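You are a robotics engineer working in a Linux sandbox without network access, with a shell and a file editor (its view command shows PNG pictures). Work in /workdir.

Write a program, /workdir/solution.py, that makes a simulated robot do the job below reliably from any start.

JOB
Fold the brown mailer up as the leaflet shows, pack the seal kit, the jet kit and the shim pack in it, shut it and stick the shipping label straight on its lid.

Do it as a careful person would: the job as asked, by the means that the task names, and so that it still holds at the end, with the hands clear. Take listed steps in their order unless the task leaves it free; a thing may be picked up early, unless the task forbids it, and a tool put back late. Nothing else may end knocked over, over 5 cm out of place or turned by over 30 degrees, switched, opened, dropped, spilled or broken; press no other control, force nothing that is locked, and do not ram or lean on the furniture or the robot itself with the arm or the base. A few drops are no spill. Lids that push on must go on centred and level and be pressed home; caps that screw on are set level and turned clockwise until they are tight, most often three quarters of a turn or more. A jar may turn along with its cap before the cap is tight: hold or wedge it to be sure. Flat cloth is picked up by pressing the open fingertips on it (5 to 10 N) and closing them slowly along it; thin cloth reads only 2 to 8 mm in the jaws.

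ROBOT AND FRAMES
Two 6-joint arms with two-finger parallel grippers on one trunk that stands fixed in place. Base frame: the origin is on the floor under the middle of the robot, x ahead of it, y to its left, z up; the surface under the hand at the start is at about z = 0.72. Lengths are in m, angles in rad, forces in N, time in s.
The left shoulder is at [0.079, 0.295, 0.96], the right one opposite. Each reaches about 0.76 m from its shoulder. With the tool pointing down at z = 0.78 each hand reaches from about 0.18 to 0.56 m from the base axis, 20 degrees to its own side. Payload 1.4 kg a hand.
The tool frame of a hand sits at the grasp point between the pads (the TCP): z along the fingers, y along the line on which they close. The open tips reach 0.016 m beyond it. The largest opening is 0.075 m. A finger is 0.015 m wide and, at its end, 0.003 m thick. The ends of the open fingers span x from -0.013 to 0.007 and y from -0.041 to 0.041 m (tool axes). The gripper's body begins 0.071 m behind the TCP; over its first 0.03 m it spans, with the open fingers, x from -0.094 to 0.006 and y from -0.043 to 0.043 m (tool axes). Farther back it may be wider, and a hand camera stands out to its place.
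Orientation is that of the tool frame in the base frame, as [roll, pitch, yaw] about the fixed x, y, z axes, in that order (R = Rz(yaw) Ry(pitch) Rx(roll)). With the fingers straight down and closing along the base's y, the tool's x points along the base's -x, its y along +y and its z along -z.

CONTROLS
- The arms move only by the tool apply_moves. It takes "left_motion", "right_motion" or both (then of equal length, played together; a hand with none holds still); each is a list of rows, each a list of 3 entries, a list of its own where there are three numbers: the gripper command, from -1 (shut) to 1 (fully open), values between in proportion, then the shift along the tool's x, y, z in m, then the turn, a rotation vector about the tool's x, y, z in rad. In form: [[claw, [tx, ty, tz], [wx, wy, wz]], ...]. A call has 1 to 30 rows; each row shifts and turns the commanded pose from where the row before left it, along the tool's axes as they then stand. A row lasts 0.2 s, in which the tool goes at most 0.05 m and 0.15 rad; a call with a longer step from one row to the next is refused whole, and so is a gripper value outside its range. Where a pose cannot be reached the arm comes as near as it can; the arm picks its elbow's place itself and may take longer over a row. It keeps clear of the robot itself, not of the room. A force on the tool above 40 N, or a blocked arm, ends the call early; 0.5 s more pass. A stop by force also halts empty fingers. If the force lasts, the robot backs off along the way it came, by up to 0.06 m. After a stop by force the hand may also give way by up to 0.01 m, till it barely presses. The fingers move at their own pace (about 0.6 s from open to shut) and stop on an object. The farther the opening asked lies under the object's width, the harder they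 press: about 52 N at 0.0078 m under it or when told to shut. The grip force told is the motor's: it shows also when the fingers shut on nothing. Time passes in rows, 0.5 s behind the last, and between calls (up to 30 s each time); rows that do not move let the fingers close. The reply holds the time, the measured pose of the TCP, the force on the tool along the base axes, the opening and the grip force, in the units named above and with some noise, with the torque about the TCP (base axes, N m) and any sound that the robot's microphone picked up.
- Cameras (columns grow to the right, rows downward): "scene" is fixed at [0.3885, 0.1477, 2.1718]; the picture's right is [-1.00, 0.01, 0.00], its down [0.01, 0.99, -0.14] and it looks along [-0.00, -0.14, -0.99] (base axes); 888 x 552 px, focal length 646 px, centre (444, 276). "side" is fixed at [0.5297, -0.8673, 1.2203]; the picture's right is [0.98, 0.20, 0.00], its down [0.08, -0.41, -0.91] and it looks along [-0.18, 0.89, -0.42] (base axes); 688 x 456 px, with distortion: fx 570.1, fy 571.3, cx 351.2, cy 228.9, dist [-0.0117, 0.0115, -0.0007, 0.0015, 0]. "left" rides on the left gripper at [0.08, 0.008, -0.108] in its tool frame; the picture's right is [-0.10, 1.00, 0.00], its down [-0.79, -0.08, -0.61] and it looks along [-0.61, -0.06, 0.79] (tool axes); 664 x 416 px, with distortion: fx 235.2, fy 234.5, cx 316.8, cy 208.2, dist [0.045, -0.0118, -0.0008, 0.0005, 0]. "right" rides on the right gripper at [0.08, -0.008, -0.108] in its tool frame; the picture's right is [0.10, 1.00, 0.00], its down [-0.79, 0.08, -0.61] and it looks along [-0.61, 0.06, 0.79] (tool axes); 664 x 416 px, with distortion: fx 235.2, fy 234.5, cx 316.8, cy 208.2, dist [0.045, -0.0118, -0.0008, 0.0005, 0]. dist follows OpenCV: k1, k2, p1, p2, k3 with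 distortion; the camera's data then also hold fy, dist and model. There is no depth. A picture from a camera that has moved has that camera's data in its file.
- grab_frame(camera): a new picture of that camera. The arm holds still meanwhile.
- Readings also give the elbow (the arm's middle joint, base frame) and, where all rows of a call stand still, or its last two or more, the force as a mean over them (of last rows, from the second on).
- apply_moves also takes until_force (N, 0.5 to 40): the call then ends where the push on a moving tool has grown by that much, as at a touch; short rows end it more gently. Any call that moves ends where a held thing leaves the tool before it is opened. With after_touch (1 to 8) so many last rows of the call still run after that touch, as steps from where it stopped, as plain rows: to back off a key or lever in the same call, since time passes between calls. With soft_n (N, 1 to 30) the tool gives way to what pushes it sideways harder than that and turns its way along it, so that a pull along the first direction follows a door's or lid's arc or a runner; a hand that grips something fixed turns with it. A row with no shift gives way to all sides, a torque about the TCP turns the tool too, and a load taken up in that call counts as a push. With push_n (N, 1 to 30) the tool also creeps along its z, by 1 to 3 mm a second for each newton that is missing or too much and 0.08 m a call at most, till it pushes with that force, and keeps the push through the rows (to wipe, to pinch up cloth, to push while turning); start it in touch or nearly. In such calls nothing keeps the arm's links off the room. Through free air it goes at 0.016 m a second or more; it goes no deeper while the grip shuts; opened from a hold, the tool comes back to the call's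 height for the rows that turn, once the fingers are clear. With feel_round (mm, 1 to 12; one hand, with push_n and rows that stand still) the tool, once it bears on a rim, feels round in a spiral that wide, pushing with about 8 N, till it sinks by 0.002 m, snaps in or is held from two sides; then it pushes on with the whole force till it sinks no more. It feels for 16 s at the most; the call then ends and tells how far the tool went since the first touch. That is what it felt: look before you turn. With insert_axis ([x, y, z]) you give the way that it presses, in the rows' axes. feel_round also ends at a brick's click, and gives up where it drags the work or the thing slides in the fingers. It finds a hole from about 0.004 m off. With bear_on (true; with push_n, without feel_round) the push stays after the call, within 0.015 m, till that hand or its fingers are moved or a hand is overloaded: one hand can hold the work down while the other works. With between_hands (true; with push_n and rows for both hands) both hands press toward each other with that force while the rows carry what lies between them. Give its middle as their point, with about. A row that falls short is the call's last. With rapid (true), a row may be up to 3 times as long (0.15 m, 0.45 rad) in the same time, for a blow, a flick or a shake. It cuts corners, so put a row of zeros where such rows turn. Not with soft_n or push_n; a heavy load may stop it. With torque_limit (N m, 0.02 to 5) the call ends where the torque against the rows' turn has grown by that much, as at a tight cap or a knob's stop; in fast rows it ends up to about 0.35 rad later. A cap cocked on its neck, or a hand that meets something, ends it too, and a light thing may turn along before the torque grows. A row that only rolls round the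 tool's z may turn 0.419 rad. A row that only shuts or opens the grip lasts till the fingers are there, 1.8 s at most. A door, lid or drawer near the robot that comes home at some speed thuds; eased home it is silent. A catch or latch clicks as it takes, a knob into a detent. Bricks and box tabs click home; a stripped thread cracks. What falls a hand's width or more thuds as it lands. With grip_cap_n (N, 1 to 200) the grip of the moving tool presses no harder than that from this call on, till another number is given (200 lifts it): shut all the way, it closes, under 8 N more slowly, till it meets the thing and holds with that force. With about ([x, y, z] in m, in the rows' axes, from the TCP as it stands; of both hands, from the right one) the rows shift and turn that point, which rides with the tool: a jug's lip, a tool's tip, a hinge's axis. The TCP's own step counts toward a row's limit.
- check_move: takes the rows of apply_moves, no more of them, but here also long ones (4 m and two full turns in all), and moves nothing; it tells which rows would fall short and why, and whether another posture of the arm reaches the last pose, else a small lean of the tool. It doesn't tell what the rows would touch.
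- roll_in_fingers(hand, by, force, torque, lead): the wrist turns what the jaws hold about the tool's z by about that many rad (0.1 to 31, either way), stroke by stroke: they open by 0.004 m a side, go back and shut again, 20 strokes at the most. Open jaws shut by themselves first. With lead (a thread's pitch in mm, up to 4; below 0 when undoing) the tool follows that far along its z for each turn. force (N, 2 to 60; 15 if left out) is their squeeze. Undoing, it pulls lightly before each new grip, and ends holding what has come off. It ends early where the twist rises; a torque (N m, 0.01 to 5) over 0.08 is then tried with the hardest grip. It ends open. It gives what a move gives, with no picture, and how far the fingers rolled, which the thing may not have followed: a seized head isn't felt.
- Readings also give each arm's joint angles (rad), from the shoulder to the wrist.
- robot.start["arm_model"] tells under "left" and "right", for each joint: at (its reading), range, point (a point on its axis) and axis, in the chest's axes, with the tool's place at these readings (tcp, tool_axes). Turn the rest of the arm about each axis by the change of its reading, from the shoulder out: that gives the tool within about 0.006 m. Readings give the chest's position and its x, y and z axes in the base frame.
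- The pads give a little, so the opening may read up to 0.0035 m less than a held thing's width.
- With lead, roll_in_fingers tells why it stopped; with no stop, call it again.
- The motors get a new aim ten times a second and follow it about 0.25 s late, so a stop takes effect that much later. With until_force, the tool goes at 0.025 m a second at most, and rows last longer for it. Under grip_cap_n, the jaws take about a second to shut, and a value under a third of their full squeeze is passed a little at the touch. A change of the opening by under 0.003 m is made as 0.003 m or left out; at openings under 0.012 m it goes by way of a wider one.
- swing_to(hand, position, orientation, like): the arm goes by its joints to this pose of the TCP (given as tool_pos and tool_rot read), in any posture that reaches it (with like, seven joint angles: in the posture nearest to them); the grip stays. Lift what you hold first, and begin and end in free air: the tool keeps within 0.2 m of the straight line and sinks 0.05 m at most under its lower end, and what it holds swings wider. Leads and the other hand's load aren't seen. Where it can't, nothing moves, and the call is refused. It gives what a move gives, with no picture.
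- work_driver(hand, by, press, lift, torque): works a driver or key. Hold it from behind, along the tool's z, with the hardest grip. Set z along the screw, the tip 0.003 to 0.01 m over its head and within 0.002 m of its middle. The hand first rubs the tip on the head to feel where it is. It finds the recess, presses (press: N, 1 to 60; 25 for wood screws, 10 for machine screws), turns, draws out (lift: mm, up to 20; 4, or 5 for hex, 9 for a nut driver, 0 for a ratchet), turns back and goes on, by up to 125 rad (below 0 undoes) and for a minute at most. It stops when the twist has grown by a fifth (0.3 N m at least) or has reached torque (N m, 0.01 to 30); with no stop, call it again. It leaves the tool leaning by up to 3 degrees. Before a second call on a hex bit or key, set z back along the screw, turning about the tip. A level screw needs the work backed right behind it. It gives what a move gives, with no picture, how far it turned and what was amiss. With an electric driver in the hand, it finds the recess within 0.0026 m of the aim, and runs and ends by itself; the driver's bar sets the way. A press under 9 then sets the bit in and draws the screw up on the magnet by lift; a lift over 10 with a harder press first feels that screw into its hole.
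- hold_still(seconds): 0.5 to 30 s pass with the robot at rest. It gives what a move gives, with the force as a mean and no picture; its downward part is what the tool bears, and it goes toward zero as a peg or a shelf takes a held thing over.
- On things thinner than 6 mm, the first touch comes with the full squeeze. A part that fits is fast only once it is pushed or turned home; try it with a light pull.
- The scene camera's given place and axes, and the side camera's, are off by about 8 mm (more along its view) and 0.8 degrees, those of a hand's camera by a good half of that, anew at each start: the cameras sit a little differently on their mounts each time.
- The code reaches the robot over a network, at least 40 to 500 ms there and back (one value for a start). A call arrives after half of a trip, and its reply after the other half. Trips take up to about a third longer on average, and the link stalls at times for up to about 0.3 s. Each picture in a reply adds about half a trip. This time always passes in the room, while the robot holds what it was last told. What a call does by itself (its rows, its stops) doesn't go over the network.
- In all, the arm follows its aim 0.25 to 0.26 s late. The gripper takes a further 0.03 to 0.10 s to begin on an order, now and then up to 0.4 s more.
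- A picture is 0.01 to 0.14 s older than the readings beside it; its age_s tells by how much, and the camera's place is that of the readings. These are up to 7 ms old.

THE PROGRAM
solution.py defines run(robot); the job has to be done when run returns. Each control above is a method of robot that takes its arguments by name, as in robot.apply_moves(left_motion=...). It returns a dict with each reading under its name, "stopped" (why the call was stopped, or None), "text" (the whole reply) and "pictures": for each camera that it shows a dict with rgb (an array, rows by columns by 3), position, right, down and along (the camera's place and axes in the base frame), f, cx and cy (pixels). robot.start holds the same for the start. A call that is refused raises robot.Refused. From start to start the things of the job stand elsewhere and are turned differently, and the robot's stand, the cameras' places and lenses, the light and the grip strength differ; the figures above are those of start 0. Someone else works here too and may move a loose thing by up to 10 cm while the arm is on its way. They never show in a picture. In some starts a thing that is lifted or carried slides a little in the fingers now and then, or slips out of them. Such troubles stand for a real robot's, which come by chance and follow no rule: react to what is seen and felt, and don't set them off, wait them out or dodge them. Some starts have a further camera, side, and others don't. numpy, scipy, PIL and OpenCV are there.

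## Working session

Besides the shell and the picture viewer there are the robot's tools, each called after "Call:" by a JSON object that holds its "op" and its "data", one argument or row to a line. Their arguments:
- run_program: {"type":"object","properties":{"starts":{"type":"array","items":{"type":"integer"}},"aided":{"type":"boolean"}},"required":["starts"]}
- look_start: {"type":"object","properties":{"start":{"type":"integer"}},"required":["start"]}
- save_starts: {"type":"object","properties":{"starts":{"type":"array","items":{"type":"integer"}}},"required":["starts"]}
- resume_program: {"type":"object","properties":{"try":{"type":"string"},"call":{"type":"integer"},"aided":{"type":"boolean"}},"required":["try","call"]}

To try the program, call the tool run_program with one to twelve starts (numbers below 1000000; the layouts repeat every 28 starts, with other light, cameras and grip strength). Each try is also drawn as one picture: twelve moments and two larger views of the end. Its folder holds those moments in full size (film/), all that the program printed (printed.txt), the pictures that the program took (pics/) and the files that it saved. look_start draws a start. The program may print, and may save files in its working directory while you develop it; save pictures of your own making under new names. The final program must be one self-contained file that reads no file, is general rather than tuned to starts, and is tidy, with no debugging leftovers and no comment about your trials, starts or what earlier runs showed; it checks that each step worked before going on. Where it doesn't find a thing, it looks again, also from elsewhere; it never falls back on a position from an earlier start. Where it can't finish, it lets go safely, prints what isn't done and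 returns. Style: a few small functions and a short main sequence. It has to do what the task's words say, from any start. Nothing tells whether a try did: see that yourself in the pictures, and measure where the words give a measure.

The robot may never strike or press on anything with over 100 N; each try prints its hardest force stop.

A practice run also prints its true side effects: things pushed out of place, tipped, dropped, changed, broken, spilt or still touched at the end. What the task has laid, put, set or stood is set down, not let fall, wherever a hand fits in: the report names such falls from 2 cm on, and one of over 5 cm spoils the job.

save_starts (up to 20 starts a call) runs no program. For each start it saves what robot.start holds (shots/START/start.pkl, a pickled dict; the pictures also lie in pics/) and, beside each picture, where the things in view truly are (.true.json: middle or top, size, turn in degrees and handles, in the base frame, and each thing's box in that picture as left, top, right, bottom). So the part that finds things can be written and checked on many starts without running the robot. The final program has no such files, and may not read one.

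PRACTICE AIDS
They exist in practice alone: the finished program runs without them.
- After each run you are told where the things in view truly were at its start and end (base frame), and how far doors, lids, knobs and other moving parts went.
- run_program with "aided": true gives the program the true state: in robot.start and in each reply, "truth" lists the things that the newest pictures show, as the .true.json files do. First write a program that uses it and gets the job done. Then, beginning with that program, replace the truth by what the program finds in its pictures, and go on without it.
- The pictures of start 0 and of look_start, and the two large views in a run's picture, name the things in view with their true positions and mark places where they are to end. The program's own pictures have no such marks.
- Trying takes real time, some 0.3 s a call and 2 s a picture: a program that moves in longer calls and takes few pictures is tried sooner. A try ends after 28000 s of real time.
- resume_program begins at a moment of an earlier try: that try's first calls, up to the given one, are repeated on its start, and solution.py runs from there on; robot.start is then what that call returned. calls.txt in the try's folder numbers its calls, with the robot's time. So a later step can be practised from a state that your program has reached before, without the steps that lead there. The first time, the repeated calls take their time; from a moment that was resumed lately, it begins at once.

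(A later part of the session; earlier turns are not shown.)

Call:
{"op": "run_program", "data": {
  "starts": [56,58,60,61,63,66,69,71,72,73,74,75],
  "aided": true
}}

```text
start 56: the program ran to its end; ended at 972 s after 436 calls; force stops 0; side effects: none; picture: runs/108_start56/film.png
truly, at the start (base frame, m): brown mailer middle [0.291, -0.089, 0.721], turned -71.0 degrees; seal kit middle [0.451, 0.237, 0.74], turned 26.0 degrees; brown mailer inside top [0.295, -0.088, 0.723], turned -71.0 degrees; jet kit middle [0.381, 0.382, 0.74], turned 26.0 degrees; shim pack middle [0.416, 0.31, 0.74], turned 26.0 degrees; shipping label middle [0.422, -0.358, 0.795], turned -113.0 degrees; brown mailer front wall middle [0.2, -0.12, 0.721], turned to 0.0 degrees (shut 90.0, open 0.0); brown mailer left outer wall middle [0.247, 0.043, 0.721], turned to 0.0 degrees (shut 90.0, open 0.0); brown mailer back wall middle [0.384, -0.058, 0.721], turned to -0.0 degrees (shut 90.0, open 0.0); brown mailer left front ear middle [0.16, 0.001, 0.721], turned to -0.0 degrees (shut 90.0, open 0.0); brown mailer left wall top middle [0.234, 0.079, 0.721], turned to 0.0 degrees (shut 90.0, open 0.0); brown mailer left back ear middle [0.341, 0.063, 0.721], turned to 0.0 degrees (shut 90.0, open 0.0); brown mailer left inner wall middle [0.222, 0.116, 0.721], turned to 0.0 degrees (shut 90.0, open 0.0); brown mailer right outer wall middle [0.336, -0.221, 0.721], turned to 0.0 degrees (shut 90.0, open 0.0); brown mailer right front ear middle [0.242, -0.241, 0.721], turned to -0.0 degrees (shut 90.0, open 0.0); brown mailer right back ear middle [0.423, -0.179, 0.721], turned to 0.0 degrees (shut 90.0, open 0.0)
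truly, at the end (base frame, m): brown mailer middle [0.426, -0.003, 0.721], turned -95.0 degrees; seal kit middle [0.417, -0.056, 0.731], turned -5.0 degrees; brown mailer inside top [0.43, -0.004, 0.723], turned -95.0 degrees; jet kit middle [0.424, 0.057, 0.731], turned -5.0 degrees; shim pack middle [0.419, 0.002, 0.731], turned -6.0 degrees; shipping label middle [0.424, -0.019, 0.792], turned -95.0 degrees; brown mailer right wall top middle [0.418, -0.103, 0.792], turned to 93.6 degrees (shut 90.0, open 0.0); brown mailer left wall top middle [0.435, 0.096, 0.792], turned to 92.7 degrees (shut 90.0, open 0.0); brown mailer right front ear middle [0.383, -0.1, 0.756], turned to 89.6 degrees (shut 90.0, open 0.0); brown mailer left front ear middle [0.401, 0.099, 0.756], turned to 89.6 degrees (shut 90.0, open 0.0); brown mailer right lid wing middle [0.419, -0.095, 0.764], turned to 91.2 degrees (shut 90.0, open 0.0); brown mailer front wall middle [0.364, 0.002, 0.757], turned to 89.3 degrees (shut 90.0, open 0.0); brown mailer tuck flap middle [0.367, 0.002, 0.756], turned to 88.5 degrees (shut 90.0, open 0.0); brown mailer right outer wall middle [0.417, -0.107, 0.757], turned to 89.6 degrees (shut 90.0, open 0.0); brown mailer right inner wall middle [0.418, -0.099, 0.757], turned to 85.8 degrees (shut 90.0, open 0.0); brown mailer lid middle [0.426, -0.003, 0.79], turned to 91.1 degrees (shut 90.0, open 0.0)
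truly, parts that move: brown mailer front wall turns from 90 (shut) to 0 (open) degrees: 0 at the start, 0 to 144 on the way, 89.3 at the end; brown mailer left outer wall turns from 90 (shut) to 0 (open) degrees: 0 at the start, -0.1 to 90.4 on the way, 89.6 at the end; brown mailer back wall turns from 90 (shut) to 0 (open) degrees: -0 at the start, -0 to 92.2 on the way, 91.1 at the end; brown mailer left front ear turns from 90 (shut) to 0 (open) degrees: -0 at the start, -38 to 164.4 on the way, 89.6 at the end; brown mailer left wall top turns from 90 (shut) to 0 (open) degrees: 0 at the start, -0.1 to 92.9 on the way, 92.7 at the end; brown mailer left back ear turns from 90 (shut) to 0 (open) degrees: 0 at the start, 0 to 172 on the way, 89.6 at the end; brown mailer left inner wall turns from 90 (shut) to 0 (open) degrees: 0 at the start, 0 to 121.2 on the way, 86.7 at the end; brown mailer right outer wall turns from 90 (shut) to 0 (open) degrees: 0 at the start, -0.1 to 90.4 on the way, 89.6 at the end
done 436 971

start 58: the program ran to its end; ended at 993 s after 468 calls; force stops 0; side effects: none; picture: runs/108_start58/film.png
truly, at the start (base frame, m): brown mailer middle [0.417, -0.135, 0.721], turned -58.0 degrees; seal kit middle [0.543, 0.308, 0.74], turned -117.0 degrees; brown mailer inside top [0.421, -0.133, 0.723], turned -58.0 degrees; jet kit middle [0.685, 0.235, 0.74], turned -117.0 degrees; shim pack middle [0.614, 0.272, 0.74], turned -117.0 degrees; shipping label middle [0.53, -0.442, 0.795], turned -83.0 degrees; brown mailer front wall middle [0.335, -0.186, 0.721], turned to 0.0 degrees (shut 90.0, open 0.0); brown mailer left front ear middle [0.269, -0.076, 0.721], turned to -0.0 degrees (shut 90.0,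 open 0.0); brown mailer left outer wall middle [0.344, -0.017, 0.721], turned to 0.0 degrees (shut 90.0, open 0.0); brown mailer right front ear middle [0.402, -0.294, 0.721], turned to -0.0 degrees (shut 90.0, open 0.0); brown mailer back wall middle [0.5, -0.084, 0.721], turned to -0.0 degrees (shut 90.0, open 0.0); brown mailer right outer wall middle [0.49, -0.253, 0.721], turned to 0.0 degrees (shut 90.0, open 0.0); brown mailer left wall top middle [0.324, 0.017, 0.721], turned to 0.0 degrees (shut 90.0, open 0.0); brown mailer left back ear middle [0.432, 0.024, 0.721], turned to 0.0 degrees (shut 90.0, open 0.0); brown mailer right wall top middle [0.51, -0.287, 0.721], turned to 0.0 degrees (shut 90.0, open 0.0); brown mailer right back ear middle [0.565, -0.194, 0.721], turned to 0.0 degrees (shut 90.0, open 0.0)
truly, at the end (base frame, m): brown mailer middle [0.411, 0.001, 0.721], turned -95.0 degrees; seal kit middle [0.4, -0.053, 0.731], turned 175.0 degrees; brown mailer inside top [0.415, 0.001, 0.723], turned -95.0 degrees; jet kit middle [0.412, 0.06, 0.731], turned 174.0 degrees; shim pack middle [0.405, 0.006, 0.731], turned 175.0 degrees; shipping label middle [0.409, -0.019, 0.792], turned -96.0 degrees; brown mailer right wall top middle [0.402, -0.099, 0.792], turned to 93.2 degrees (shut 90.0, open 0.0); brown mailer left wall top middle [0.419, 0.101, 0.792], turned to 92.7 degrees (shut 90.0, open 0.0); brown mailer right front ear middle [0.368, -0.096, 0.756], turned to 89.6 degrees (shut 90.0, open 0.0); brown mailer left front ear middle [0.385, 0.104, 0.756], turned to 89.6 degrees (shut 90.0, open 0.0); brown mailer right lid wing middle [0.404, -0.091, 0.764], turned to 89.8 degrees (shut 90.0, open 0.0); brown mailer front wall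 middle [0.349, 0.006, 0.757], turned to 89.3 degrees (shut 90.0, open 0.0); brown mailer right outer wall middle [0.402, -0.102, 0.757], turned to 89.6 degrees (shut 90.0, open 0.0); brown mailer right inner wall middle [0.403, -0.095, 0.757], turned to 86.2 degrees (shut 90.0, open 0.0); brown mailer tuck flap middle [0.352, 0.006, 0.756], turned to 88.5 degrees (shut 90.0, open 0.0); brown mailer lid middle [0.411, 0.001, 0.79], turned to 91.1 degrees (shut 90.0, open 0.0)
truly, parts that move: brown mailer front wall turns from 90 (shut) to 0 (open) degrees: 0 at the start, 0 to 143.1 on the way, 89.3 at the end; brown mailer left front ear turns from 90 (shut) to 0 (open) degrees: -0 at the start, -37.3 to 165.6 on the way, 89.6 at the end; brown mailer left outer wall turns from 90 (shut) to 0 (open) degrees: 0 at the start, -0.1 to 90.4 on the way, 89.6 at the end; brown mailer right front ear turns from 90 (shut) to 0 (open) degrees: -0 at the start, -37.3 to 165.2 on the way, 89.6 at the end; brown mailer back wall turns from 90 (shut) to 0 (open) degrees: -0 at the start, -0 to 92.2 on the way, 91.1 at the end; brown mailer right outer wall turns from 90 (shut) to 0 (open) degrees: 0 at the start, -0.5 to 90.4 on the way, 89.6 at the end; brown mailer left wall top turns from 90 (shut) to 0 (open) degrees: 0 at the start, -0.2 to 92.9 on the way, 92.7 at the end; brown mailer left back ear turns from 90 (shut) to 0 (open) degrees: 0 at the start, 0 to 172 on the way, 89.6 at the end
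done 468 993

start 60: the program ran to its end; ended at 1076 s after 486 calls; force stops 1, the hardest at 40 N; side effects: none; picture: runs/108_start60/film.png
truly, at the start (base frame, m): brown mailer middle [0.396, -0.194, 0.721], turned -73.0 degrees; seal kit middle [0.586, 0.313, 0.74], turned -169.0 degrees; brown mailer inside top [0.4, -0.193, 0.723], turned -73.0 degrees; jet kit middle [0.618, 0.156, 0.74], turned -169.0 degrees; shim pack middle [0.602, 0.235, 0.74], turned -169.0 degrees; shipping label middle [0.556, -0.417, 0.795], turned -73.0 degrees; brown mailer front wall middle [0.304, -0.223, 0.721], turned to 0.0 degrees (shut 90.0, open 0.0); brown mailer left front ear middle [0.267, -0.101, 0.721], turned to -0.0 degrees (shut 90.0, open 0.0); brown mailer right front ear middle [0.343, -0.344, 0.721], turned to -0.0 degrees (shut 90.0, open 0.0); brown mailer left outer wall middle [0.355, -0.061, 0.721], turned to 0.0 degrees (shut 90.0, open 0.0); brown mailer back wall middle [0.489, -0.165, 0.721], turned to -0.0 degrees (shut 90.0, open 0.0); brown mailer right outer wall middle [0.438, -0.327, 0.721], turned to 0.0 degrees (shut 90.0, open 0.0); brown mailer left wall top middle [0.343, -0.024, 0.721], turned to 0.0 degrees (shut 90.0, open 0.0); brown mailer left back ear middle [0.449, -0.044, 0.721], turned to 0.0 degrees (shut 90.0, open 0.0); brown mailer right wall top middle [0.45, -0.364, 0.721], turned to 0.0 degrees (shut 90.0, open 0.0); brown mailer right back ear middle [0.526, -0.287, 0.721], turned to 0.0 degrees (shut 90.0, open 0.0)
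truly, at the end (base frame, m): brown mailer middle [0.392, -0.001, 0.721], turned -95.0 degrees; seal kit middle [0.385, -0.053, 0.731], turned 176.0 degrees; brown mailer inside top [0.396, -0.001, 0.723], turned -95.0 degrees; jet kit middle [0.394, 0.06, 0.731], turned 175.0 degrees; shim pack middle [0.387, 0.004, 0.731], turned 175.0 degrees; shipping label middle [0.395, -0.021, 0.792], turned -97.0 degrees; brown mailer right wall top middle [0.384, -0.101, 0.792], turned to 93.1 degrees (shut 90.0, open 0.0); brown mailer left wall top middle [0.4, 0.099, 0.792], turned to 92.7 degrees (shut 90.0, open 0.0); brown mailer right front ear middle [0.35, -0.098, 0.756], turned to 89.6 degrees (shut 90.0, open 0.0); brown mailer left front ear middle [0.366, 0.101, 0.756], turned to 89.6 degrees (shut 90.0, open 0.0); brown mailer right lid wing middle [0.386, -0.093, 0.764], turned to 89.2 degrees (shut 90.0, open 0.0); brown mailer front wall middle [0.33, 0.004, 0.757], turned to 89.3 degrees (shut 90.0, open 0.0); brown mailer right outer wall middle [0.384, -0.104, 0.757], turned to 89.6 degrees (shut 90.0, open 0.0); brown mailer right inner wall middle [0.384, -0.097, 0.757], turned to 86.3 degrees (shut 90.0, open 0.0); brown mailer tuck flap middle [0.333, 0.004, 0.756], turned to 88.5 degrees (shut 90.0, open 0.0); brown mailer lid middle [0.392, -0.001, 0.79], turned to 91.1 degrees (shut 90.0, open 0.0)
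truly, parts that move: brown mailer front wall turns from 90 (shut) to 0 (open) degrees: 0 at the start, 0 to 142.9 on the way, 89.3 at the end; brown mailer left front ear turns from 90 (shut) to 0 (open) degrees: -0 at the start, -37.3 to 164.9 on the way, 89.6 at the end; brown mailer right front ear turns from 90 (shut) to 0 (open) degrees: -0 at the start, -37.3 to 165.3 on the way, 89.6 at the end; brown mailer left outer wall turns from 90 (shut) to 0 (open) degrees: 0 at the start, -0.2 to 90.4 on the way, 89.6 at the end; brown mailer back wall turns from 90 (shut) to 0 (open) degrees: -0 at the start, -0 to 92.2 on the way, 90.8 at the end; brown mailer right outer wall turns from 90 (shut) to 0 (open) degrees: 0 at the start, -0.1 to 90.4 on the way, 89.6 at the end; brown mailer left wall top turns from 90 (shut) to 0 (open) degrees: 0 at the start, -0.3 to 93 on the way, 92.7 at the end; brown mailer left back ear turns from 90 (shut) to 0 (open) degrees: 0 at the start, 0 to 172 on the way, 89.6 at the end
done 486 1076

start 61: the program ran to its end; ended at 1061 s after 439 calls; force stops 0; side effects: none; picture: runs/108_start61/film.png
truly, at the start (base frame, m): brown mailer middle [0.316, 0.015, 0.721], turned -119.0 degrees; seal kit middle [0.464, 0.433, 0.74], turned -145.0 degrees; brown mailer inside top [0.319, 0.013, 0.723], turned -119.0 degrees; jet kit middle [0.556, 0.302, 0.74], turned -145.0 degrees; shim pack middle [0.51, 0.368, 0.74], turned -145.0 degrees; shipping label middle [0.434, -0.404, 0.795], turned -83.0 degrees; brown mailer right outer wall middle [0.249, -0.107, 0.721], turned to 0.0 degrees (shut 90.0, open 0.0); brown mailer right front ear middle [0.17, -0.05, 0.721], turned to -0.0 degrees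 (shut 90.0, open 0.0); brown mailer right wall top middle [0.23, -0.141, 0.721], turned to 0.0 degrees (shut 90.0, open 0.0); brown mailer front wall middle [0.231, 0.062, 0.721], turned to 0.0 degrees (shut 90.0, open 0.0); brown mailer right back ear middle [0.338, -0.143, 0.721], turned to 0.0 degrees (shut 90.0, open 0.0); brown mailer back wall middle [0.401, -0.032, 0.721], turned to -0.0 degrees (shut 90.0, open 0.0); brown mailer right inner wall middle [0.211, -0.174, 0.721], turned to 0.0 degrees (shut 90.0, open 0.0); brown mailer right lid wing middle [0.427, -0.182, 0.721], turned to 0.0 degrees (shut 90.0, open 0.0); brown mailer left outer wall middle [0.383, 0.136, 0.721], turned to 0.0 degrees (shut 90.0, open 0.0); brown mailer lid middle [0.484, -0.079, 0.721], turned to -0.0 degrees (shut 90.0, open 0.0)
truly, at the end (base frame, m): brown mailer middle [0.408, 0.0, 0.721], turned -93.0 degrees; seal kit middle [0.4, -0.053, 0.731], turned 176.0 degrees; brown mailer inside top [0.412, 0.0, 0.723], turned -93.0 degrees; jet kit middle [0.404, 0.061, 0.731], turned 176.0 degrees; shim pack middle [0.398, 0.005, 0.731], turned 177.0 degrees; shipping label middle [0.407, -0.016, 0.792], turned -94.0 degrees; brown mailer left wall top middle [0.414, 0.1, 0.792], turned to 93.4 degrees (shut 90.0, open 0.0); brown mailer right wall top middle [0.402, -0.1, 0.792], turned to 93.5 degrees (shut 90.0, open 0.0); brown mailer left outer wall middle [0.414, 0.104, 0.757], turned to 89.6 degrees (shut 90.0, open 0.0); brown mailer right outer wall middle [0.402, -0.103, 0.757], turned to 89.6 degrees (shut 90.0, open 0.0); brown mailer left lid wing middle [0.414, 0.093, 0.764], turned to 89.2 degrees (shut 90.0, open 0.0); brown mailer left front ear middle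 [0.379, 0.102, 0.756], turned to 89.6 degrees (shut 90.0, open 0.0); brown mailer left inner wall middle [0.413, 0.097, 0.757], turned to 86.0 degrees (shut 90.0, open 0.0); brown mailer right lid wing middle [0.404, -0.092, 0.764], turned to 89.2 degrees (shut 90.0, open 0.0); brown mailer right back ear middle [0.436, -0.101, 0.755], turned to 89.6 degrees (shut 90.0, open 0.0); brown mailer right inner wall middle [0.403, -0.096, 0.757], turned to 85.9 degrees (shut 90.0, open 0.0)
truly, parts that move: brown mailer right outer wall turns from 90 (shut) to 0 (open) degrees: 0 at the start, -0.1 to 90.4 on the way, 89.6 at the end; brown mailer right front ear turns from 90 (shut) to 0 (open) degrees: -0 at the start, -35.4 to 165.1 on the way, 89.6 at the end; brown mailer right wall top turns from 90 (shut) to 0 (open) degrees: 0 at the start, -0.2 to 93.7 on the way, 93.5 at the end; brown mailer front wall turns from 90 (shut) to 0 (open) degrees: 0 at the start, 0 to 140.9 on the way, 89.3 at the end; brown mailer right back ear turns from 90 (shut) to 0 (open) degrees: 0 at the start, 0 to 172 on the way, 89.6 at the end; brown mailer back wall turns from 90 (shut) to 0 (open) degrees: -0 at the start, -0 to 92.2 on the way, 91.1 at the end; brown mailer right inner wall turns from 90 (shut) to 0 (open) degrees: 0 at the start, 0 to 128.7 on the way, 85.9 at the end; brown mailer right lid wing turns from 90 (shut) to 0 (open) degrees: 0 at the start, 0 to 151.7 on the way, 89.2 at the end
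done 439 1058

start 63: the program ran to its end; ended at 996 s after 454 calls; force stops 0; side effects: none; picture: runs/108_start63/film.png
truly, at the start (base frame, m): brown mailer middle [0.37, 0.054, 0.721], turned -71.0 degrees; seal kit middle [0.654, 0.45, 0.74], turned 119.0 degrees; brown mailer inside top [0.373, 0.055, 0.723], turned -71.0 degrees; jet kit middle [0.513, 0.373, 0.74], turned 119.0 degrees; shim pack middle [0.584, 0.411, 0.74], turned 119.0 degrees; shipping label middle [0.517, -0.283, 0.795], turned -112.0 degrees; label feeder middle [0.552, -0.297, 0.757], turned -112.0 degrees; brown mailer right inner wall middle [0.44, -0.151, 0.721], turned to 0.0 degrees (shut 90.0, open 0.0); brown mailer right wall top middle [0.428, -0.114, 0.721], turned to 0.0 degrees (shut 90.0, open 0.0); brown mailer right front ear middle [0.321, -0.098, 0.721], turned to -0.0 degrees (shut 90.0, open 0.0); brown mailer right outer wall middle [0.415, -0.078, 0.721], turned to 0.0 degrees (shut 90.0, open 0.0); brown mailer left inner wall middle [0.299, 0.258, 0.721], turned to 0.0 degrees (shut 90.0, open 0.0); parts order board middle [0.579, 0.42, 0.734], turned 29.0 degrees; brown mailer left wall top middle [0.312, 0.222, 0.721], turned to 0.0 degrees (shut 90.0, open 0.0)
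truly, at the end (base frame, m): brown mailer middle [0.418, 0.0, 0.721], turned -93.0 degrees; seal kit middle [0.412, -0.053, 0.731], turned -2.0 degrees; brown mailer inside top [0.422, 0.0, 0.723], turned -93.0 degrees; jet kit middle [0.416, 0.063, 0.731], turned -5.0 degrees; shim pack middle [0.413, 0.004, 0.731], turned -2.0 degrees; shipping label middle [0.415, -0.015, 0.792], turned -93.0 degrees; brown mailer right wall top middle [0.413, -0.1, 0.792], turned to 93.6 degrees (shut 90.0, open 0.0); brown mailer left wall top middle [0.422, 0.1, 0.792], turned to 93.1 degrees (shut 90.0, open 0.0); brown mailer right front ear middle [0.379, -0.099, 0.756], turned to 89.6 degrees (shut 90.0, open 0.0); brown mailer left front ear middle [0.388, 0.101, 0.756], turned to 89.6 degrees (shut 90.0, open 0.0); brown mailer front wall middle [0.356, 0.003, 0.757], turned to 89.3 degrees (shut 90.0, open 0.0); brown mailer right lid wing middle [0.415, -0.092, 0.764], turned to 90.2 degrees (shut 90.0, open 0.0); brown mailer tuck flap middle [0.359, 0.003, 0.756], turned to 88.5 degrees (shut 90.0, open 0.0); brown mailer lid middle [0.418, 0.0, 0.79], turned to 91.1 degrees (shut 90.0, open 0.0); brown mailer left lid wing middle [0.423, 0.091, 0.764], turned to 90.9 degrees (shut 90.0, open 0.0); brown mailer right outer wall middle [0.413, -0.104, 0.757], turned to 89.6 degrees (shut 90.0, open 0.0)
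truly, parts that move: brown mailer right inner wall turns from 90 (shut) to 0 (open) degrees: 0 at the start, 0 to 122.4 on the way, 85.8 at the end; brown mailer right wall top turns from 90 (shut) to 0 (open) degrees: 0 at the start, -0.3 to 93.7 on the way, 93.6 at the end; brown mailer right front ear turns from 90 (shut) to 0 (open) degrees: -0 at the start, -36.7 to 165.9 on the way, 89.6 at the end; brown mailer right outer wall turns from 90 (shut) to 0 (open) degrees: 0 at the start, -0.1 to 90.4 on the way, 89.6 at the end; brown mailer left inner wall turns from 90 (shut) to 0 (open) degrees: 0 at the start, 0 to 120.8 on the way, 86.3 at the end; brown mailer left wall top turns from 90 (shut) to 0 (open) degrees: 0 at the start, -0.2 to 93.2 on the way, 93.1 at the end; brown mailer left outer wall turns from 90 (shut) to 0 (open) degrees: 0 at the start, 0 to 90.4 on the way, 89.6 at the end; brown mailer left back ear turns from 90 (shut) to 0 (open) degrees: 0 at the start, 0 to 172 on the way, 89.6 at the end
done 454 996

start 66: the program ran to its end; ended at 1041 s after 475 calls; force stops 0; side effects: none; picture: runs/108_start66/film.png
truly, at the start (base frame, m): brown mailer middle [0.291, 0.001, 0.721], turned -63.0 degrees; seal kit middle [0.526, 0.347, 0.74], turned 106.0 degrees; brown mailer inside top [0.294, 0.002, 0.723], turned -63.0 degrees; jet kit middle [0.372, 0.303, 0.74], turned 106.0 degrees; shim pack middle [0.449, 0.325, 0.74], turned 106.0 degrees; shipping label middle [0.515, -0.383, 0.795], turned -96.0 degrees; brown mailer front wall middle [0.204, -0.043, 0.721], turned to 0.0 degrees (shut 90.0, open 0.0); brown mailer right outer wall middle [0.353, -0.123, 0.721], turned to 0.0 degrees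 (shut 90.0, open 0.0); brown mailer right front ear middle [0.263, -0.156, 0.721], turned to -0.0 degrees (shut 90.0, open 0.0); brown mailer back wall middle [0.377, 0.044, 0.721], turned to -0.0 degrees (shut 90.0, open 0.0); brown mailer right wall top middle [0.371, -0.158, 0.721], turned to 0.0 degrees (shut 90.0, open 0.0); brown mailer right back ear middle [0.434, -0.07, 0.721], turned to 0.0 degrees (shut 90.0, open 0.0); brown mailer left front ear middle [0.148, 0.071, 0.721], turned to -0.0 degrees (shut 90.0, open 0.0); brown mailer left outer wall middle [0.228, 0.125, 0.721], turned to 0.0 degrees (shut 90.0, open 0.0); brown mailer right inner wall middle [0.388, -0.192, 0.721], turned to 0.0 degrees (shut 90.0, open 0.0); brown mailer left back ear middle [0.319, 0.158, 0.721], turned to 0.0 degrees (shut 90.0, open 0.0)
truly, at the end (base frame, m): brown mailer middle [0.424, -0.001, 0.721], turned -93.0 degrees; seal kit middle [0.416, -0.053, 0.731], turned 175.0 degrees; brown mailer inside top [0.428, -0.001, 0.723], turned -93.0 degrees; jet kit middle [0.422, 0.059, 0.731], turned -4.0 degrees; shim pack middle [0.418, 0.004, 0.731], turned -4.0 degrees; shipping label middle [0.422, -0.019, 0.792], turned -93.0 degrees; brown mailer right wall top middle [0.418, -0.101, 0.792], turned to 93.4 degrees (shut 90.0, open 0.0); brown mailer left wall top middle [0.43, 0.099, 0.792], turned to 93.2 degrees (shut 90.0, open 0.0); brown mailer right front ear middle [0.384, -0.099, 0.756], turned to 89.6 degrees (shut 90.0, open 0.0); brown mailer left front ear middle [0.396, 0.101, 0.756], turned to 89.6 degrees (shut 90.0, open 0.0); brown mailer right lid wing middle [0.42, -0.093, 0.764], turned to 89.2 degrees (shut 90.0, open 0.0); brown mailer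 front wall middle [0.362, 0.003, 0.757], turned to 89.3 degrees (shut 90.0, open 0.0); brown mailer lid middle [0.424, -0.001, 0.79], turned to 91.1 degrees (shut 90.0, open 0.0); brown mailer right outer wall middle [0.418, -0.104, 0.757], turned to 89.6 degrees (shut 90.0, open 0.0); brown mailer right inner wall middle [0.418, -0.097, 0.757], turned to 86.0 degrees (shut 90.0, open 0.0); brown mailer tuck flap middle [0.365, 0.003, 0.756], turned to 88.5 degrees (shut 90.0, open 0.0)
truly, parts that move: brown mailer front wall turns from 90 (shut) to 0 (open) degrees: 0 at the start, 0 to 140.8 on the way, 89.3 at the end; brown mailer right outer wall turns from 90 (shut) to 0 (open) degrees: 0 at the start, -0.1 to 90.4 on the way, 89.6 at the end; brown mailer right front ear turns from 90 (shut) to 0 (open) degrees: -0 at the start, -34.6 to 164.5 on the way, 89.6 at the end; brown mailer back wall turns from 90 (shut) to 0 (open) degrees: -0 at the start, -0 to 92.2 on the way, 91.1 at the end; brown mailer right wall top turns from 90 (shut) to 0 (open) degrees: 0 at the start, -0.1 to 93.5 on the way, 93.4 at the end; brown mailer right back ear turns from 90 (shut) to 0 (open) degrees: 0 at the start, 0 to 172 on the way, 89.6 at the end; brown mailer left front ear turns from 90 (shut) to 0 (open) degrees: -0 at the start, -34.6 to 165.3 on the way, 89.6 at the end; brown mailer left outer wall turns from 90 (shut) to 0 (open) degrees: 0 at the start, 0 to 90.4 on the way, 89.6 at the end
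done 475 1041

start 69: the program ran to its end; ended at 979 s after 431 calls; force stops 0; side effects: none; picture: runs/108_start69/film.png
truly, at the start (base frame, m): brown mailer middle [0.332, 0.057, 0.721], turned -73.0 degrees; seal kit middle [0.541, 0.374, 0.74], turned 94.0 degrees; brown mailer inside top [0.336, 0.058, 0.723], turned -73.0 degrees; jet kit middle [0.381, 0.364, 0.74], turned 94.0 degrees; shim pack middle [0.461, 0.369, 0.74], turned 94.0 degrees; shipping label middle [0.431, -0.324, 0.795], turned -87.0 degrees; brown mailer right front ear middle [0.277, -0.093, 0.721], turned to -0.0 degrees (shut 90.0, open 0.0); brown mailer front wall middle [0.239, 0.029, 0.721], turned to 0.0 degrees (shut 90.0, open 0.0); brown mailer right outer wall middle [0.372, -0.076, 0.721], turned to 0.0 degrees (shut 90.0, open 0.0); brown mailer right wall top middle [0.383, -0.114, 0.721], turned to 0.0 degrees (shut 90.0, open 0.0); brown mailer right inner wall middle [0.394, -0.15, 0.721], turned to 0.0 degrees (shut 90.0, open 0.0); brown mailer right back ear middle [0.46, -0.038, 0.721], turned to 0.0 degrees (shut 90.0, open 0.0); brown mailer left inner wall middle [0.27, 0.264, 0.721], turned to 0.0 degrees (shut 90.0, open 0.0); brown mailer back wall middle [0.425, 0.085, 0.721], turned to -0.0 degrees (shut 90.0, open 0.0); brown mailer left wall top middle [0.281, 0.227, 0.721], turned to 0.0 degrees (shut 90.0, open 0.0); brown mailer left front ear middle [0.203, 0.152, 0.721], turned to -0.0 degrees (shut 90.0, open 0.0)
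truly, at the end (base frame, m): brown mailer middle [0.41, 0.005, 0.721], turned -93.0 degrees; seal kit middle [0.399, -0.05, 0.731], turned -4.0 degrees; brown mailer inside top [0.414, 0.005, 0.723], turned -93.0 degrees; jet kit middle [0.404, 0.065, 0.731], turned -2.0 degrees; shim pack middle [0.4, 0.009, 0.731], turned -3.0 degrees; shipping label middle [0.407, -0.014, 0.792], turned -94.0 degrees; brown mailer right wall top middle [0.404, -0.095, 0.792], turned to 93.0 degrees (shut 90.0, open 0.0); brown mailer left wall top middle [0.416, 0.105, 0.792], turned to 93.6 degrees (shut 90.0, open 0.0); brown mailer right front ear middle [0.37, -0.093, 0.756], turned to 89.6 degrees (shut 90.0, open 0.0); brown mailer left front ear middle [0.382, 0.107, 0.756], turned to 89.6 degrees (shut 90.0, open 0.0); brown mailer front wall middle [0.348, 0.009, 0.757], turned to 89.3 degrees (shut 90.0, open 0.0); brown mailer tuck flap middle [0.351, 0.009, 0.756], turned to 88.5 degrees (shut 90.0, open 0.0); brown mailer right lid wing middle [0.406, -0.087, 0.764], turned to 89.7 degrees (shut 90.0, open 0.0); brown mailer lid middle [0.41, 0.005, 0.79], turned to 91.1 degrees (shut 90.0, open 0.0); brown mailer right outer wall middle [0.404, -0.098, 0.757], turned to 89.6 degrees (shut 90.0, open 0.0); brown mailer right inner wall middle [0.404, -0.091, 0.757], turned to 86.4 degrees (shut 90.0, open 0.0)
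truly, parts that move: brown mailer right front ear turns from 90 (shut) to 0 (open) degrees: -0 at the start, -35.5 to 164.3 on the way, 89.6 at the end; brown mailer front wall turns from 90 (shut) to 0 (open) degrees: 0 at the start, 0 to 141.7 on the way, 89.3 at the end; brown mailer right outer wall turns from 90 (shut) to 0 (open) degrees: 0 at the start, -0.1 to 90.4 on the way, 89.6 at the end; brown mailer right wall top turns from 90 (shut) to 0 (open) degrees: 0 at the start, -0.2 to 93.1 on the way, 93 at the end; brown mailer right inner wall turns from 90 (shut) to 0 (open) degrees: 0 at the start, 0 to 126.2 on the way, 86.4 at the end; brown mailer right back ear turns from 90 (shut) to 0 (open) degrees: 0 at the start, 0 to 172 on the way, 89.6 at the end; brown mailer left inner wall turns from 90 (shut) to 0 (open) degrees: 0 at the start, 0 to 123.6 on the way, 85.8 at the end; brown mailer back wall turns from 90 (shut) to 0 (open) degrees: -0 at the start, -0 to 92.2 on the way, 91.1 at the end
done 431 979

start 71: the program ran to its end; ended at 972 s after 460 calls; force stops 0; side effects: none; picture: runs/108_start71/film.png
truly, at the start (base frame, m): brown mailer middle [0.35, -0.041, 0.721], turned -70.0 degrees; seal kit middle [0.502, 0.289, 0.74], turned 39.0 degrees; brown mailer inside top [0.354, -0.04, 0.723], turned -70.0 degrees; jet kit middle [0.401, 0.413, 0.74], turned 39.0 degrees; shim pack middle [0.451, 0.351, 0.74], turned 39.0 degrees; shipping label middle [0.509, -0.305, 0.795], turned -96.0 degrees; brown mailer front wall middle [0.259, -0.075, 0.721], turned to 0.0 degrees (shut 90.0, open 0.0); brown mailer left front ear middle [0.217, 0.046, 0.721], turned to -0.0 degrees (shut 90.0, open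 0.0); brown mailer right front ear middle [0.304, -0.194, 0.721], turned to -0.0 degrees (shut 90.0, open 0.0); brown mailer left outer wall middle [0.303, 0.089, 0.721], turned to 0.0 degrees (shut 90.0, open 0.0); brown mailer right outer wall middle [0.398, -0.172, 0.721], turned to 0.0 degrees (shut 90.0, open 0.0); brown mailer back wall middle [0.442, -0.008, 0.721], turned to -0.0 degrees (shut 90.0, open 0.0); brown mailer left wall top middle [0.289, 0.126, 0.721], turned to 0.0 degrees (shut 90.0, open 0.0); brown mailer right wall top middle [0.411, -0.208, 0.721], turned to 0.0 degrees (shut 90.0, open 0.0); brown mailer left back ear middle [0.396, 0.111, 0.721], turned to 0.0 degrees (shut 90.0, open 0.0); brown mailer left inner wall middle [0.276, 0.162, 0.721], turned to 0.0 degrees (shut 90.0, open 0.0)
truly, at the end (base frame, m): brown mailer middle [0.406, -0.004, 0.721], turned -91.0 degrees; seal kit middle [0.403, -0.062, 0.731], turned -2.0 degrees; brown mailer inside top [0.41, -0.004, 0.723], turned -91.0 degrees; jet kit middle [0.401, 0.051, 0.731], turned -2.0 degrees; shim pack middle [0.398, -0.005, 0.731], turned -1.0 degrees; shipping label middle [0.403, -0.022, 0.792], turned -92.0 degrees; brown mailer right wall top middle [0.404, -0.104, 0.792], turned to 93.4 degrees (shut 90.0, open 0.0); brown mailer left wall top middle [0.409, 0.096, 0.792], turned to 93.7 degrees (shut 90.0, open 0.0); brown mailer right front ear middle [0.37, -0.103, 0.756], turned to 89.6 degrees (shut 90.0, open 0.0); brown mailer left front ear middle [0.375, 0.097, 0.756], turned to 89.6 degrees (shut 90.0, open 0.0); brown mailer front wall middle [0.345, -0.002, 0.757], turned to 89.3 degrees (shut 90.0, open 0.0); brown mailer right lid wing middle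 [0.405, -0.096, 0.764], turned to 89.8 degrees (shut 90.0, open 0.0); brown mailer lid middle [0.407, -0.004, 0.79], turned to 91.1 degrees (shut 90.0, open 0.0); brown mailer tuck flap middle [0.348, -0.002, 0.756], turned to 88.5 degrees (shut 90.0, open 0.0); brown mailer right outer wall middle [0.404, -0.107, 0.757], turned to 89.6 degrees (shut 90.0, open 0.0); brown mailer right inner wall middle [0.404, -0.1, 0.757], turned to 86.0 degrees (shut 90.0, open 0.0)
truly, parts that move: brown mailer front wall turns from 90 (shut) to 0 (open) degrees: 0 at the start, 0 to 141.9 on the way, 89.3 at the end; brown mailer left front ear turns from 90 (shut) to 0 (open) degrees: -0 at the start, -36 to 161.9 on the way, 89.6 at the end; brown mailer right front ear turns from 90 (shut) to 0 (open) degrees: -0 at the start, -36 to 165.6 on the way, 89.6 at the end; brown mailer left outer wall turns from 90 (shut) to 0 (open) degrees: 0 at the start, -0.1 to 90.4 on the way, 89.6 at the end; brown mailer right outer wall turns from 90 (shut) to 0 (open) degrees: 0 at the start, -0.1 to 90.4 on the way, 89.6 at the end; brown mailer back wall turns from 90 (shut) to 0 (open) degrees: -0 at the start, -0 to 92.2 on the way, 91.1 at the end; brown mailer left wall top turns from 90 (shut) to 0 (open) degrees: 0 at the start, 0 to 93.8 on the way, 93.7 at the end; brown mailer right wall top turns from 90 (shut) to 0 (open) degrees: 0 at the start, -0.1 to 93.6 on the way, 93.4 at the end
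done 460 972

start 72: the program ran to its end; ended at 66 s after 38 calls; force stops 0; side effects: post board was pushed out of place; picture: runs/108_start72/film.png
truly, at the start (base frame, m): brown mailer middle [0.309, -0.207, 0.721], turned -84.0 degrees; seal kit middle [0.447, 0.11, 0.74], turned 67.0 degrees; brown mailer inside top [0.313, -0.206, 0.723], turned -84.0 degrees; jet kit middle [0.299, 0.172, 0.74], turned 67.0 degrees; shim pack middle [0.373, 0.141, 0.74], turned 67.0 degrees; shipping label middle [0.429, -0.409, 0.795], turned -115.0 degrees; brown mailer left inner wall middle [0.285, 0.008, 0.721], turned to 0.0 degrees (shut 90.0, open 0.0); brown mailer left wall top middle [0.289, -0.03, 0.721], turned to 0.0 degrees (shut 90.0, open 0.0); brown mailer left outer wall middle [0.293, -0.069, 0.721], turned to 0.0 degrees (shut 90.0, open 0.0); brown mailer left front ear middle [0.2, -0.091, 0.721], turned to -0.0 degrees (shut 90.0, open 0.0); parts order board middle [0.377, 0.15, 0.734], turned -23.0 degrees; brown mailer left back ear middle [0.39, -0.069, 0.721], turned to 0.0 degrees (shut 90.0, open 0.0); brown mailer back wall middle [0.405, -0.196, 0.721], turned to -0.0 degrees (shut 90.0, open 0.0); brown mailer front wall middle [0.213, -0.217, 0.721], turned to 0.0 degrees (shut 90.0, open 0.0); brown mailer right outer wall middle [0.324, -0.345, 0.721], turned to 0.0 degrees (shut 90.0, open 0.0); brown mailer right back ear middle [0.418, -0.323, 0.721], turned to 0.0 degrees (shut 90.0, open 0.0)
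truly, at the end (base frame, m): brown mailer middle [0.309, -0.207, 0.721], turned -84.0 degrees; seal kit middle [0.512, 0.383, 0.74], turned 110.0 degrees; brown mailer inside top [0.313, -0.206, 0.723], turned -84.0 degrees; jet kit middle [0.362, 0.327, 0.74], turned 110.0 degrees; shim pack middle [0.437, 0.355, 0.74], turned 110.0 degrees; shipping label middle [0.429, -0.409, 0.795], turned -115.0 degrees; brown mailer right outer wall middle [0.324, -0.345, 0.721], turned to 0.0 degrees (shut 90.0, open 0.0); brown mailer back wall middle [0.405, -0.196, 0.721], turned to -0.0 degrees (shut 90.0, open 0.0); brown mailer right back ear middle [0.418, -0.323, 0.721], turned to 0.0 degrees (shut 90.0, open 0.0); brown mailer right wall top middle [0.329, -0.383, 0.721], turned to 0.0 degrees (shut 90.0, open 0.0); brown mailer front wall middle [0.213, -0.217, 0.721], turned to 0.0 degrees (shut 90.0, open 0.0); brown mailer right front ear middle [0.228, -0.344, 0.721], turned to -0.0 degrees (shut 90.0, open 0.0); parts order board middle [0.434, 0.364, 0.734], turned 20.0 degrees; label feeder middle [0.464, -0.425, 0.757], turned -115.0 degrees; brown mailer right inner wall middle [0.333, -0.421, 0.721], turned to 0.0 degrees (shut 90.0, open 0.0); brown mailer right lid wing middle [0.514, -0.303, 0.721], turned to 0.0 degrees (shut 90.0, open 0.0)
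truly, parts that move: brown mailer left inner wall turns from 90 (shut) to 0 (open) degrees: 0 at the start, 0 to 0 on the way, 0 at the end; brown mailer left wall top turns from 90 (shut) to 0 (open) degrees: 0 at the start, 0 to 0 on the way, 0 at the end; brown mailer left outer wall turns from 90 (shut) to 0 (open) degrees: 0 at the start, 0 to 0 on the way, 0 at the end; brown mailer left front ear turns from 90 (shut) to 0 (open) degrees: -0 at the start, -0 to -0 on the way, -0 at the end; brown mailer left back ear turns from 90 (shut) to 0 (open) degrees: 0 at the start, 0 to 0 on the way, 0 at the end; brown mailer back wall turns from 90 (shut) to 0 (open) degrees: -0 at the start, -0 to -0 on the way, -0 at the end; brown mailer front wall turns from 90 (shut) to 0 (open) degrees: 0 at the start, 0 to 0 on the way, 0 at the end; brown mailer right outer wall turns from 90 (shut) to 0 (open) degrees: 0 at the start, 0 to 0 on the way, 0 at the end
FAILED step 1 the board is not to be seen 34 58

start 73: the program ran to its end; ended at 1099 s after 459 calls; force stops 0; side effects: none; picture: runs/108_start73/film.png
truly, at the start (base frame, m): brown mailer middle [0.256, -0.08, 0.721], turned -77.0 degrees; seal kit middle [0.509, 0.185, 0.74], turned 12.0 degrees; brown mailer inside top [0.26, -0.079, 0.723], turned -77.0 degrees; jet kit middle [0.475, 0.341, 0.74], turned 12.0 degrees; shim pack middle [0.492, 0.263, 0.74], turned 12.0 degrees; shipping label middle [0.366, -0.351, 0.795], turned -120.0 degrees; brown mailer back wall middle [0.351, -0.058, 0.721], turned to -0.0 degrees (shut 90.0, open 0.0); brown mailer right back ear middle [0.378, -0.182, 0.721], turned to 0.0 degrees (shut 90.0, open 0.0); brown mailer right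 outer wall middle [0.288, -0.215, 0.721], turned to 0.0 degrees (shut 90.0, open 0.0); brown mailer right wall top middle [0.297, -0.253, 0.721], turned to 0.0 degrees (shut 90.0, open 0.0); brown mailer front wall middle [0.162, -0.102, 0.721], turned to 0.0 degrees (shut 90.0, open 0.0); brown mailer lid middle [0.443, -0.036, 0.721], turned to -0.0 degrees (shut 90.0, open 0.0); brown mailer right lid wing middle [0.471, -0.152, 0.721], turned to 0.0 degrees (shut 90.0, open 0.0); brown mailer right front ear middle [0.192, -0.226, 0.721], turned to -0.0 degrees (shut 90.0, open 0.0); brown mailer right inner wall middle [0.305, -0.291, 0.721], turned to 0.0 degrees (shut 90.0, open 0.0); brown mailer left back ear middle [0.32, 0.066, 0.721], turned to 0.0 degrees (shut 90.0, open 0.0)
truly, at the end (base frame, m): brown mailer middle [0.432, 0.0, 0.721], turned -93.0 degrees; seal kit middle [0.428, -0.053, 0.731], turned -4.0 degrees; brown mailer inside top [0.436, 0.0, 0.723], turned -93.0 degrees; jet kit middle [0.433, 0.062, 0.731], turned -4.0 degrees; shim pack middle [0.425, 0.006, 0.731], turned -3.0 degrees; shipping label middle [0.43, -0.012, 0.792], turned -92.0 degrees; brown mailer right wall top middle [0.427, -0.1, 0.792], turned to 93.2 degrees (shut 90.0, open 0.0); brown mailer left wall top middle [0.437, 0.1, 0.792], turned to 92.9 degrees (shut 90.0, open 0.0); brown mailer right front ear middle [0.393, -0.098, 0.756], turned to 89.6 degrees (shut 90.0, open 0.0); brown mailer front wall middle [0.37, 0.003, 0.757], turned to 89.3 degrees (shut 90.0, open 0.0); brown mailer right lid wing middle [0.428, -0.091, 0.764], turned to 91.3 degrees (shut 90.0, open 0.0); brown mailer tuck flap middle [0.373, 0.003, 0.756], turned to 88.5 degrees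 (shut 90.0, open 0.0); brown mailer right outer wall middle [0.427, -0.103, 0.757], turned to 89.6 degrees (shut 90.0, open 0.0); brown mailer right inner wall middle [0.427, -0.096, 0.757], turned to 86.2 degrees (shut 90.0, open 0.0); brown mailer lid middle [0.432, 0.0, 0.79], turned to 91.2 degrees (shut 90.0, open 0.0); brown mailer left lid wing middle [0.438, 0.092, 0.764], turned to 89.2 degrees (shut 90.0, open 0.0)
truly, parts that move: brown mailer back wall turns from 90 (shut) to 0 (open) degrees: -0 at the start, -0 to 92.2 on the way, 91.1 at the end; brown mailer right back ear turns from 90 (shut) to 0 (open) degrees: 0 at the start, 0 to 172 on the way, 89.6 at the end; brown mailer right outer wall turns from 90 (shut) to 0 (open) degrees: 0 at the start, 0 to 90.4 on the way, 89.6 at the end; brown mailer right wall top turns from 90 (shut) to 0 (open) degrees: 0 at the start, -0.2 to 93.3 on the way, 93.2 at the end; brown mailer front wall turns from 90 (shut) to 0 (open) degrees: 0 at the start, 0 to 139.8 on the way, 89.3 at the end; brown mailer lid turns from 90 (shut) to 0 (open) degrees: -0 at the start, -0.6 to 91.5 on the way, 91.2 at the end; brown mailer right lid wing turns from 90 (shut) to 0 (open) degrees: 0 at the start, 0 to 155.1 on the way, 91.3 at the end; brown mailer right front ear turns from 90 (shut) to 0 (open) degrees: -0 at the start, -24.1 to 164.7 on the way, 89.6 at the end
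done 459 1098

start 74: the program ran to its end; ended at 909 s after 429 calls; force stops 0; side effects: none; picture: runs/108_start74/film.png
truly, at the start (base frame, m): brown mailer middle [0.414, -0.129, 0.721], turned -58.0 degrees; seal kit middle [0.602, 0.241, 0.74], turned 95.0 degrees; brown mailer inside top [0.418, -0.127, 0.723], turned -58.0 degrees; jet kit middle [0.442, 0.226, 0.74], turned 95.0 degrees; shim pack middle [0.522, 0.234, 0.74], turned 95.0 degrees; shipping label middle [0.57, -0.438, 0.795], turned -74.0 degrees; brown mailer front wall middle [0.332, -0.18, 0.721], turned to 0.0 degrees (shut 90.0, open 0.0); brown mailer left front ear middle [0.266, -0.071, 0.721], turned to -0.0 degrees (shut 90.0, open 0.0); brown mailer right front ear middle [0.4, -0.288, 0.721], turned to -0.0 degrees (shut 90.0, open 0.0); brown mailer left outer wall middle [0.341, -0.011, 0.721], turned to 0.0 degrees (shut 90.0, open 0.0); brown mailer left wall top middle [0.321, 0.022, 0.721], turned to 0.0 degrees (shut 90.0, open 0.0); brown mailer right outer wall middle [0.487, -0.248, 0.721], turned to 0.0 degrees (shut 90.0, open 0.0); brown mailer left inner wall middle [0.301, 0.055, 0.721], turned to 0.0 degrees (shut 90.0, open 0.0); brown mailer back wall middle [0.497, -0.078, 0.721], turned to -0.0 degrees (shut 90.0, open 0.0); parts order board middle [0.521, 0.243, 0.734], turned 5.0 degrees; brown mailer left back ear middle [0.429, 0.03, 0.721], turned to 0.0 degrees (shut 90.0, open 0.0)
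truly, at the end (base frame, m): brown mailer middle [0.415, -0.004, 0.721], turned -95.0 degrees; seal kit middle [0.405, -0.058, 0.731], turned -6.0 degrees; brown mailer inside top [0.419, -0.004, 0.723], turned -95.0 degrees; jet kit middle [0.416, 0.054, 0.731], turned -6.0 degrees; shim pack middle [0.408, 0.0, 0.731], turned -6.0 degrees; shipping label middle [0.415, -0.02, 0.792], turned -96.0 degrees; brown mailer right wall top middle [0.406, -0.103, 0.792], turned to 92.9 degrees (shut 90.0, open 0.0); brown mailer right front ear middle [0.372, -0.1, 0.756], turned to 89.6 degrees (shut 90.0, open 0.0); brown mailer left wall top middle [0.424, 0.096, 0.792], turned to 93.5 degrees (shut 90.0, open 0.0); brown mailer left front ear middle [0.39, 0.099, 0.756], turned to 89.6 degrees (shut 90.0, open 0.0); brown mailer right lid wing middle [0.408, -0.096, 0.764], turned to 89.5 degrees (shut 90.0, open 0.0); brown mailer right outer wall middle [0.406, -0.107, 0.757], turned to 89.6 degrees (shut 90.0, open 0.0); brown mailer front wall middle [0.353, 0.002, 0.757], turned to 89.3 degrees (shut 90.0, open 0.0); brown mailer lid middle [0.415, -0.004, 0.79], turned to 91.1 degrees (shut 90.0, open 0.0); brown mailer right inner wall middle [0.406, -0.1, 0.757], turned to 86.5 degrees (shut 90.0, open 0.0); brown mailer tuck flap middle [0.356, 0.002, 0.756], turned to 88.5 degrees (shut 90.0, open 0.0)
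truly, parts that move: brown mailer front wall turns from 90 (shut) to 0 (open) degrees: 0 at the start, 0 to 144 on the way, 89.3 at the end; brown mailer left front ear turns from 90 (shut) to 0 (open) degrees: -0 at the start, -38.1 to 164.2 on the way, 89.6 at the end; brown mailer right front ear turns from 90 (shut) to 0 (open) degrees: -0 at the start, -38.1 to 165.4 on the way, 89.6 at the end; brown mailer left outer wall turns from 90 (shut) to 0 (open) degrees: 0 at the start, -0.1 to 90.5 on the way, 89.6 at the end; brown mailer left wall top turns from 90 (shut) to 0 (open) degrees: 0 at the start, -0.2 to 93.6 on the way, 93.5 at the end; brown mailer right outer wall turns from 90 (shut) to 0 (open) degrees: 0 at the start, -0.1 to 90.4 on the way, 89.6 at the end; brown mailer left inner wall turns from 90 (shut) to 0 (open) degrees: 0 at the start, 0 to 119.1 on the way, 85.9 at the end; brown mailer back wall turns from 90 (shut) to 0 (open) degrees: -0 at the start, -0.1 to 92.2 on the way, 91.1 at the end
done 429 909

start 75: the program ran to its end; ended at 948 s after 437 calls; force stops 0; side effects: none; picture: runs/108_start75/film.png
truly, at the start (base frame, m): brown mailer middle [0.245, -0.17, 0.721], turned -88.0 degrees; seal kit middle [0.55, 0.237, 0.74], turned 67.0 degrees; brown mailer inside top [0.249, -0.17, 0.723], turned -88.0 degrees; jet kit middle [0.403, 0.3, 0.74], turned 67.0 degrees; shim pack middle [0.476, 0.268, 0.74], turned 67.0 degrees; shipping label middle [0.47, -0.406, 0.795], turned -66.0 degrees; brown mailer back wall middle [0.342, -0.166, 0.721], turned to -0.0 degrees (shut 90.0, open 0.0); brown mailer right back ear middle [0.345, -0.294, 0.721], turned to 0.0 degrees (shut 90.0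, open 0.0); brown mailer lid middle [0.437, -0.162, 0.721], turned to -0.0 degrees (shut 90.0, open 0.0); brown mailer right lid wing middle [0.442, -0.281, 0.721], turned to 0.0 degrees (shut 90.0, open 0.0); brown mailer right outer wall middle [0.25, -0.309, 0.721], turned to 0.0 degrees (shut 90.0, open 0.0); brown mailer left back ear middle [0.335, -0.039, 0.721], turned to 0.0 degrees (shut 90.0, open 0.0); brown mailer left inner wall middle [0.236, 0.046, 0.721], turned to 0.0 degrees (shut 90.0, open 0.0); brown mailer right wall top middle [0.252, -0.348, 0.721], turned to 0.0 degrees (shut 90.0, open 0.0); parts order board middle [0.48, 0.278, 0.734], turned -23.0 degrees; brown mailer left lid wing middle [0.433, -0.044, 0.721], turned to 0.0 degrees (shut 90.0, open 0.0)
truly, at the end (base frame, m): brown mailer middle [0.428, 0.003, 0.721], turned -91.0 degrees; seal kit middle [0.421, -0.053, 0.731], turned -1.0 degrees; brown mailer inside top [0.432, 0.003, 0.723], turned -91.0 degrees; jet kit middle [0.424, 0.062, 0.731], turned -1.0 degrees; shim pack middle [0.421, 0.006, 0.731], turned -2.0 degrees; shipping label middle [0.43, -0.02, 0.792], turned -92.0 degrees; brown mailer right wall top middle [0.427, -0.097, 0.792], turned to 93.5 degrees (shut 90.0, open 0.0); brown mailer left wall top middle [0.43, 0.104, 0.792], turned to 93.0 degrees (shut 90.0, open 0.0); brown mailer right front ear middle [0.392, -0.096, 0.756], turned to 89.6 degrees (shut 90.0, open 0.0); brown mailer left front ear middle [0.396, 0.104, 0.756], turned to 89.6 degrees (shut 90.0, open 0.0); brown mailer front wall middle [0.367, 0.005, 0.757], turned to 89.3 degrees (shut 90.0, open 0.0); brown mailer tuck flap middle [0.37, 0.004, 0.756], turned to 88.5 degrees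 (shut 90.0, open 0.0); brown mailer right lid wing middle [0.428, -0.089, 0.764], turned to 89.2 degrees (shut 90.0, open 0.0); brown mailer left lid wing middle [0.431, 0.096, 0.764], turned to 89.4 degrees (shut 90.0, open 0.0); brown mailer lid middle [0.429, 0.003, 0.79], turned to 91.1 degrees (shut 90.0, open 0.0); brown mailer right outer wall middle [0.427, -0.1, 0.757], turned to 89.6 degrees (shut 90.0, open 0.0)
truly, parts that move: brown mailer back wall turns from 90 (shut) to 0 (open) degrees: -0 at the start, -0 to 92.2 on the way, 91.1 at the end; brown mailer right back ear turns from 90 (shut) to 0 (open) degrees: 0 at the start, 0 to 172 on the way, 89.6 at the end; brown mailer lid turns from 90 (shut) to 0 (open) degrees: -0 at the start, -1.4 to 91.5 on the way, 91.1 at the end; brown mailer right lid wing turns from 90 (shut) to 0 (open) degrees: 0 at the start, 0 to 151.6 on the way, 89.2 at the end; brown mailer right outer wall turns from 90 (shut) to 0 (open) degrees: 0 at the start, 0 to 90.4 on the way, 89.6 at the end; brown mailer left back ear turns from 90 (shut) to 0 (open) degrees: 0 at the start, 0 to 172 on the way, 89.6 at the end; brown mailer left inner wall turns from 90 (shut) to 0 (open) degrees: 0 at the start, 0 to 121 on the way, 86.4 at the end; brown mailer right wall top turns from 90 (shut) to 0 (open) degrees: 0 at the start, -0.1 to 93.7 on the way, 93.5 at the end
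done 437 947
```

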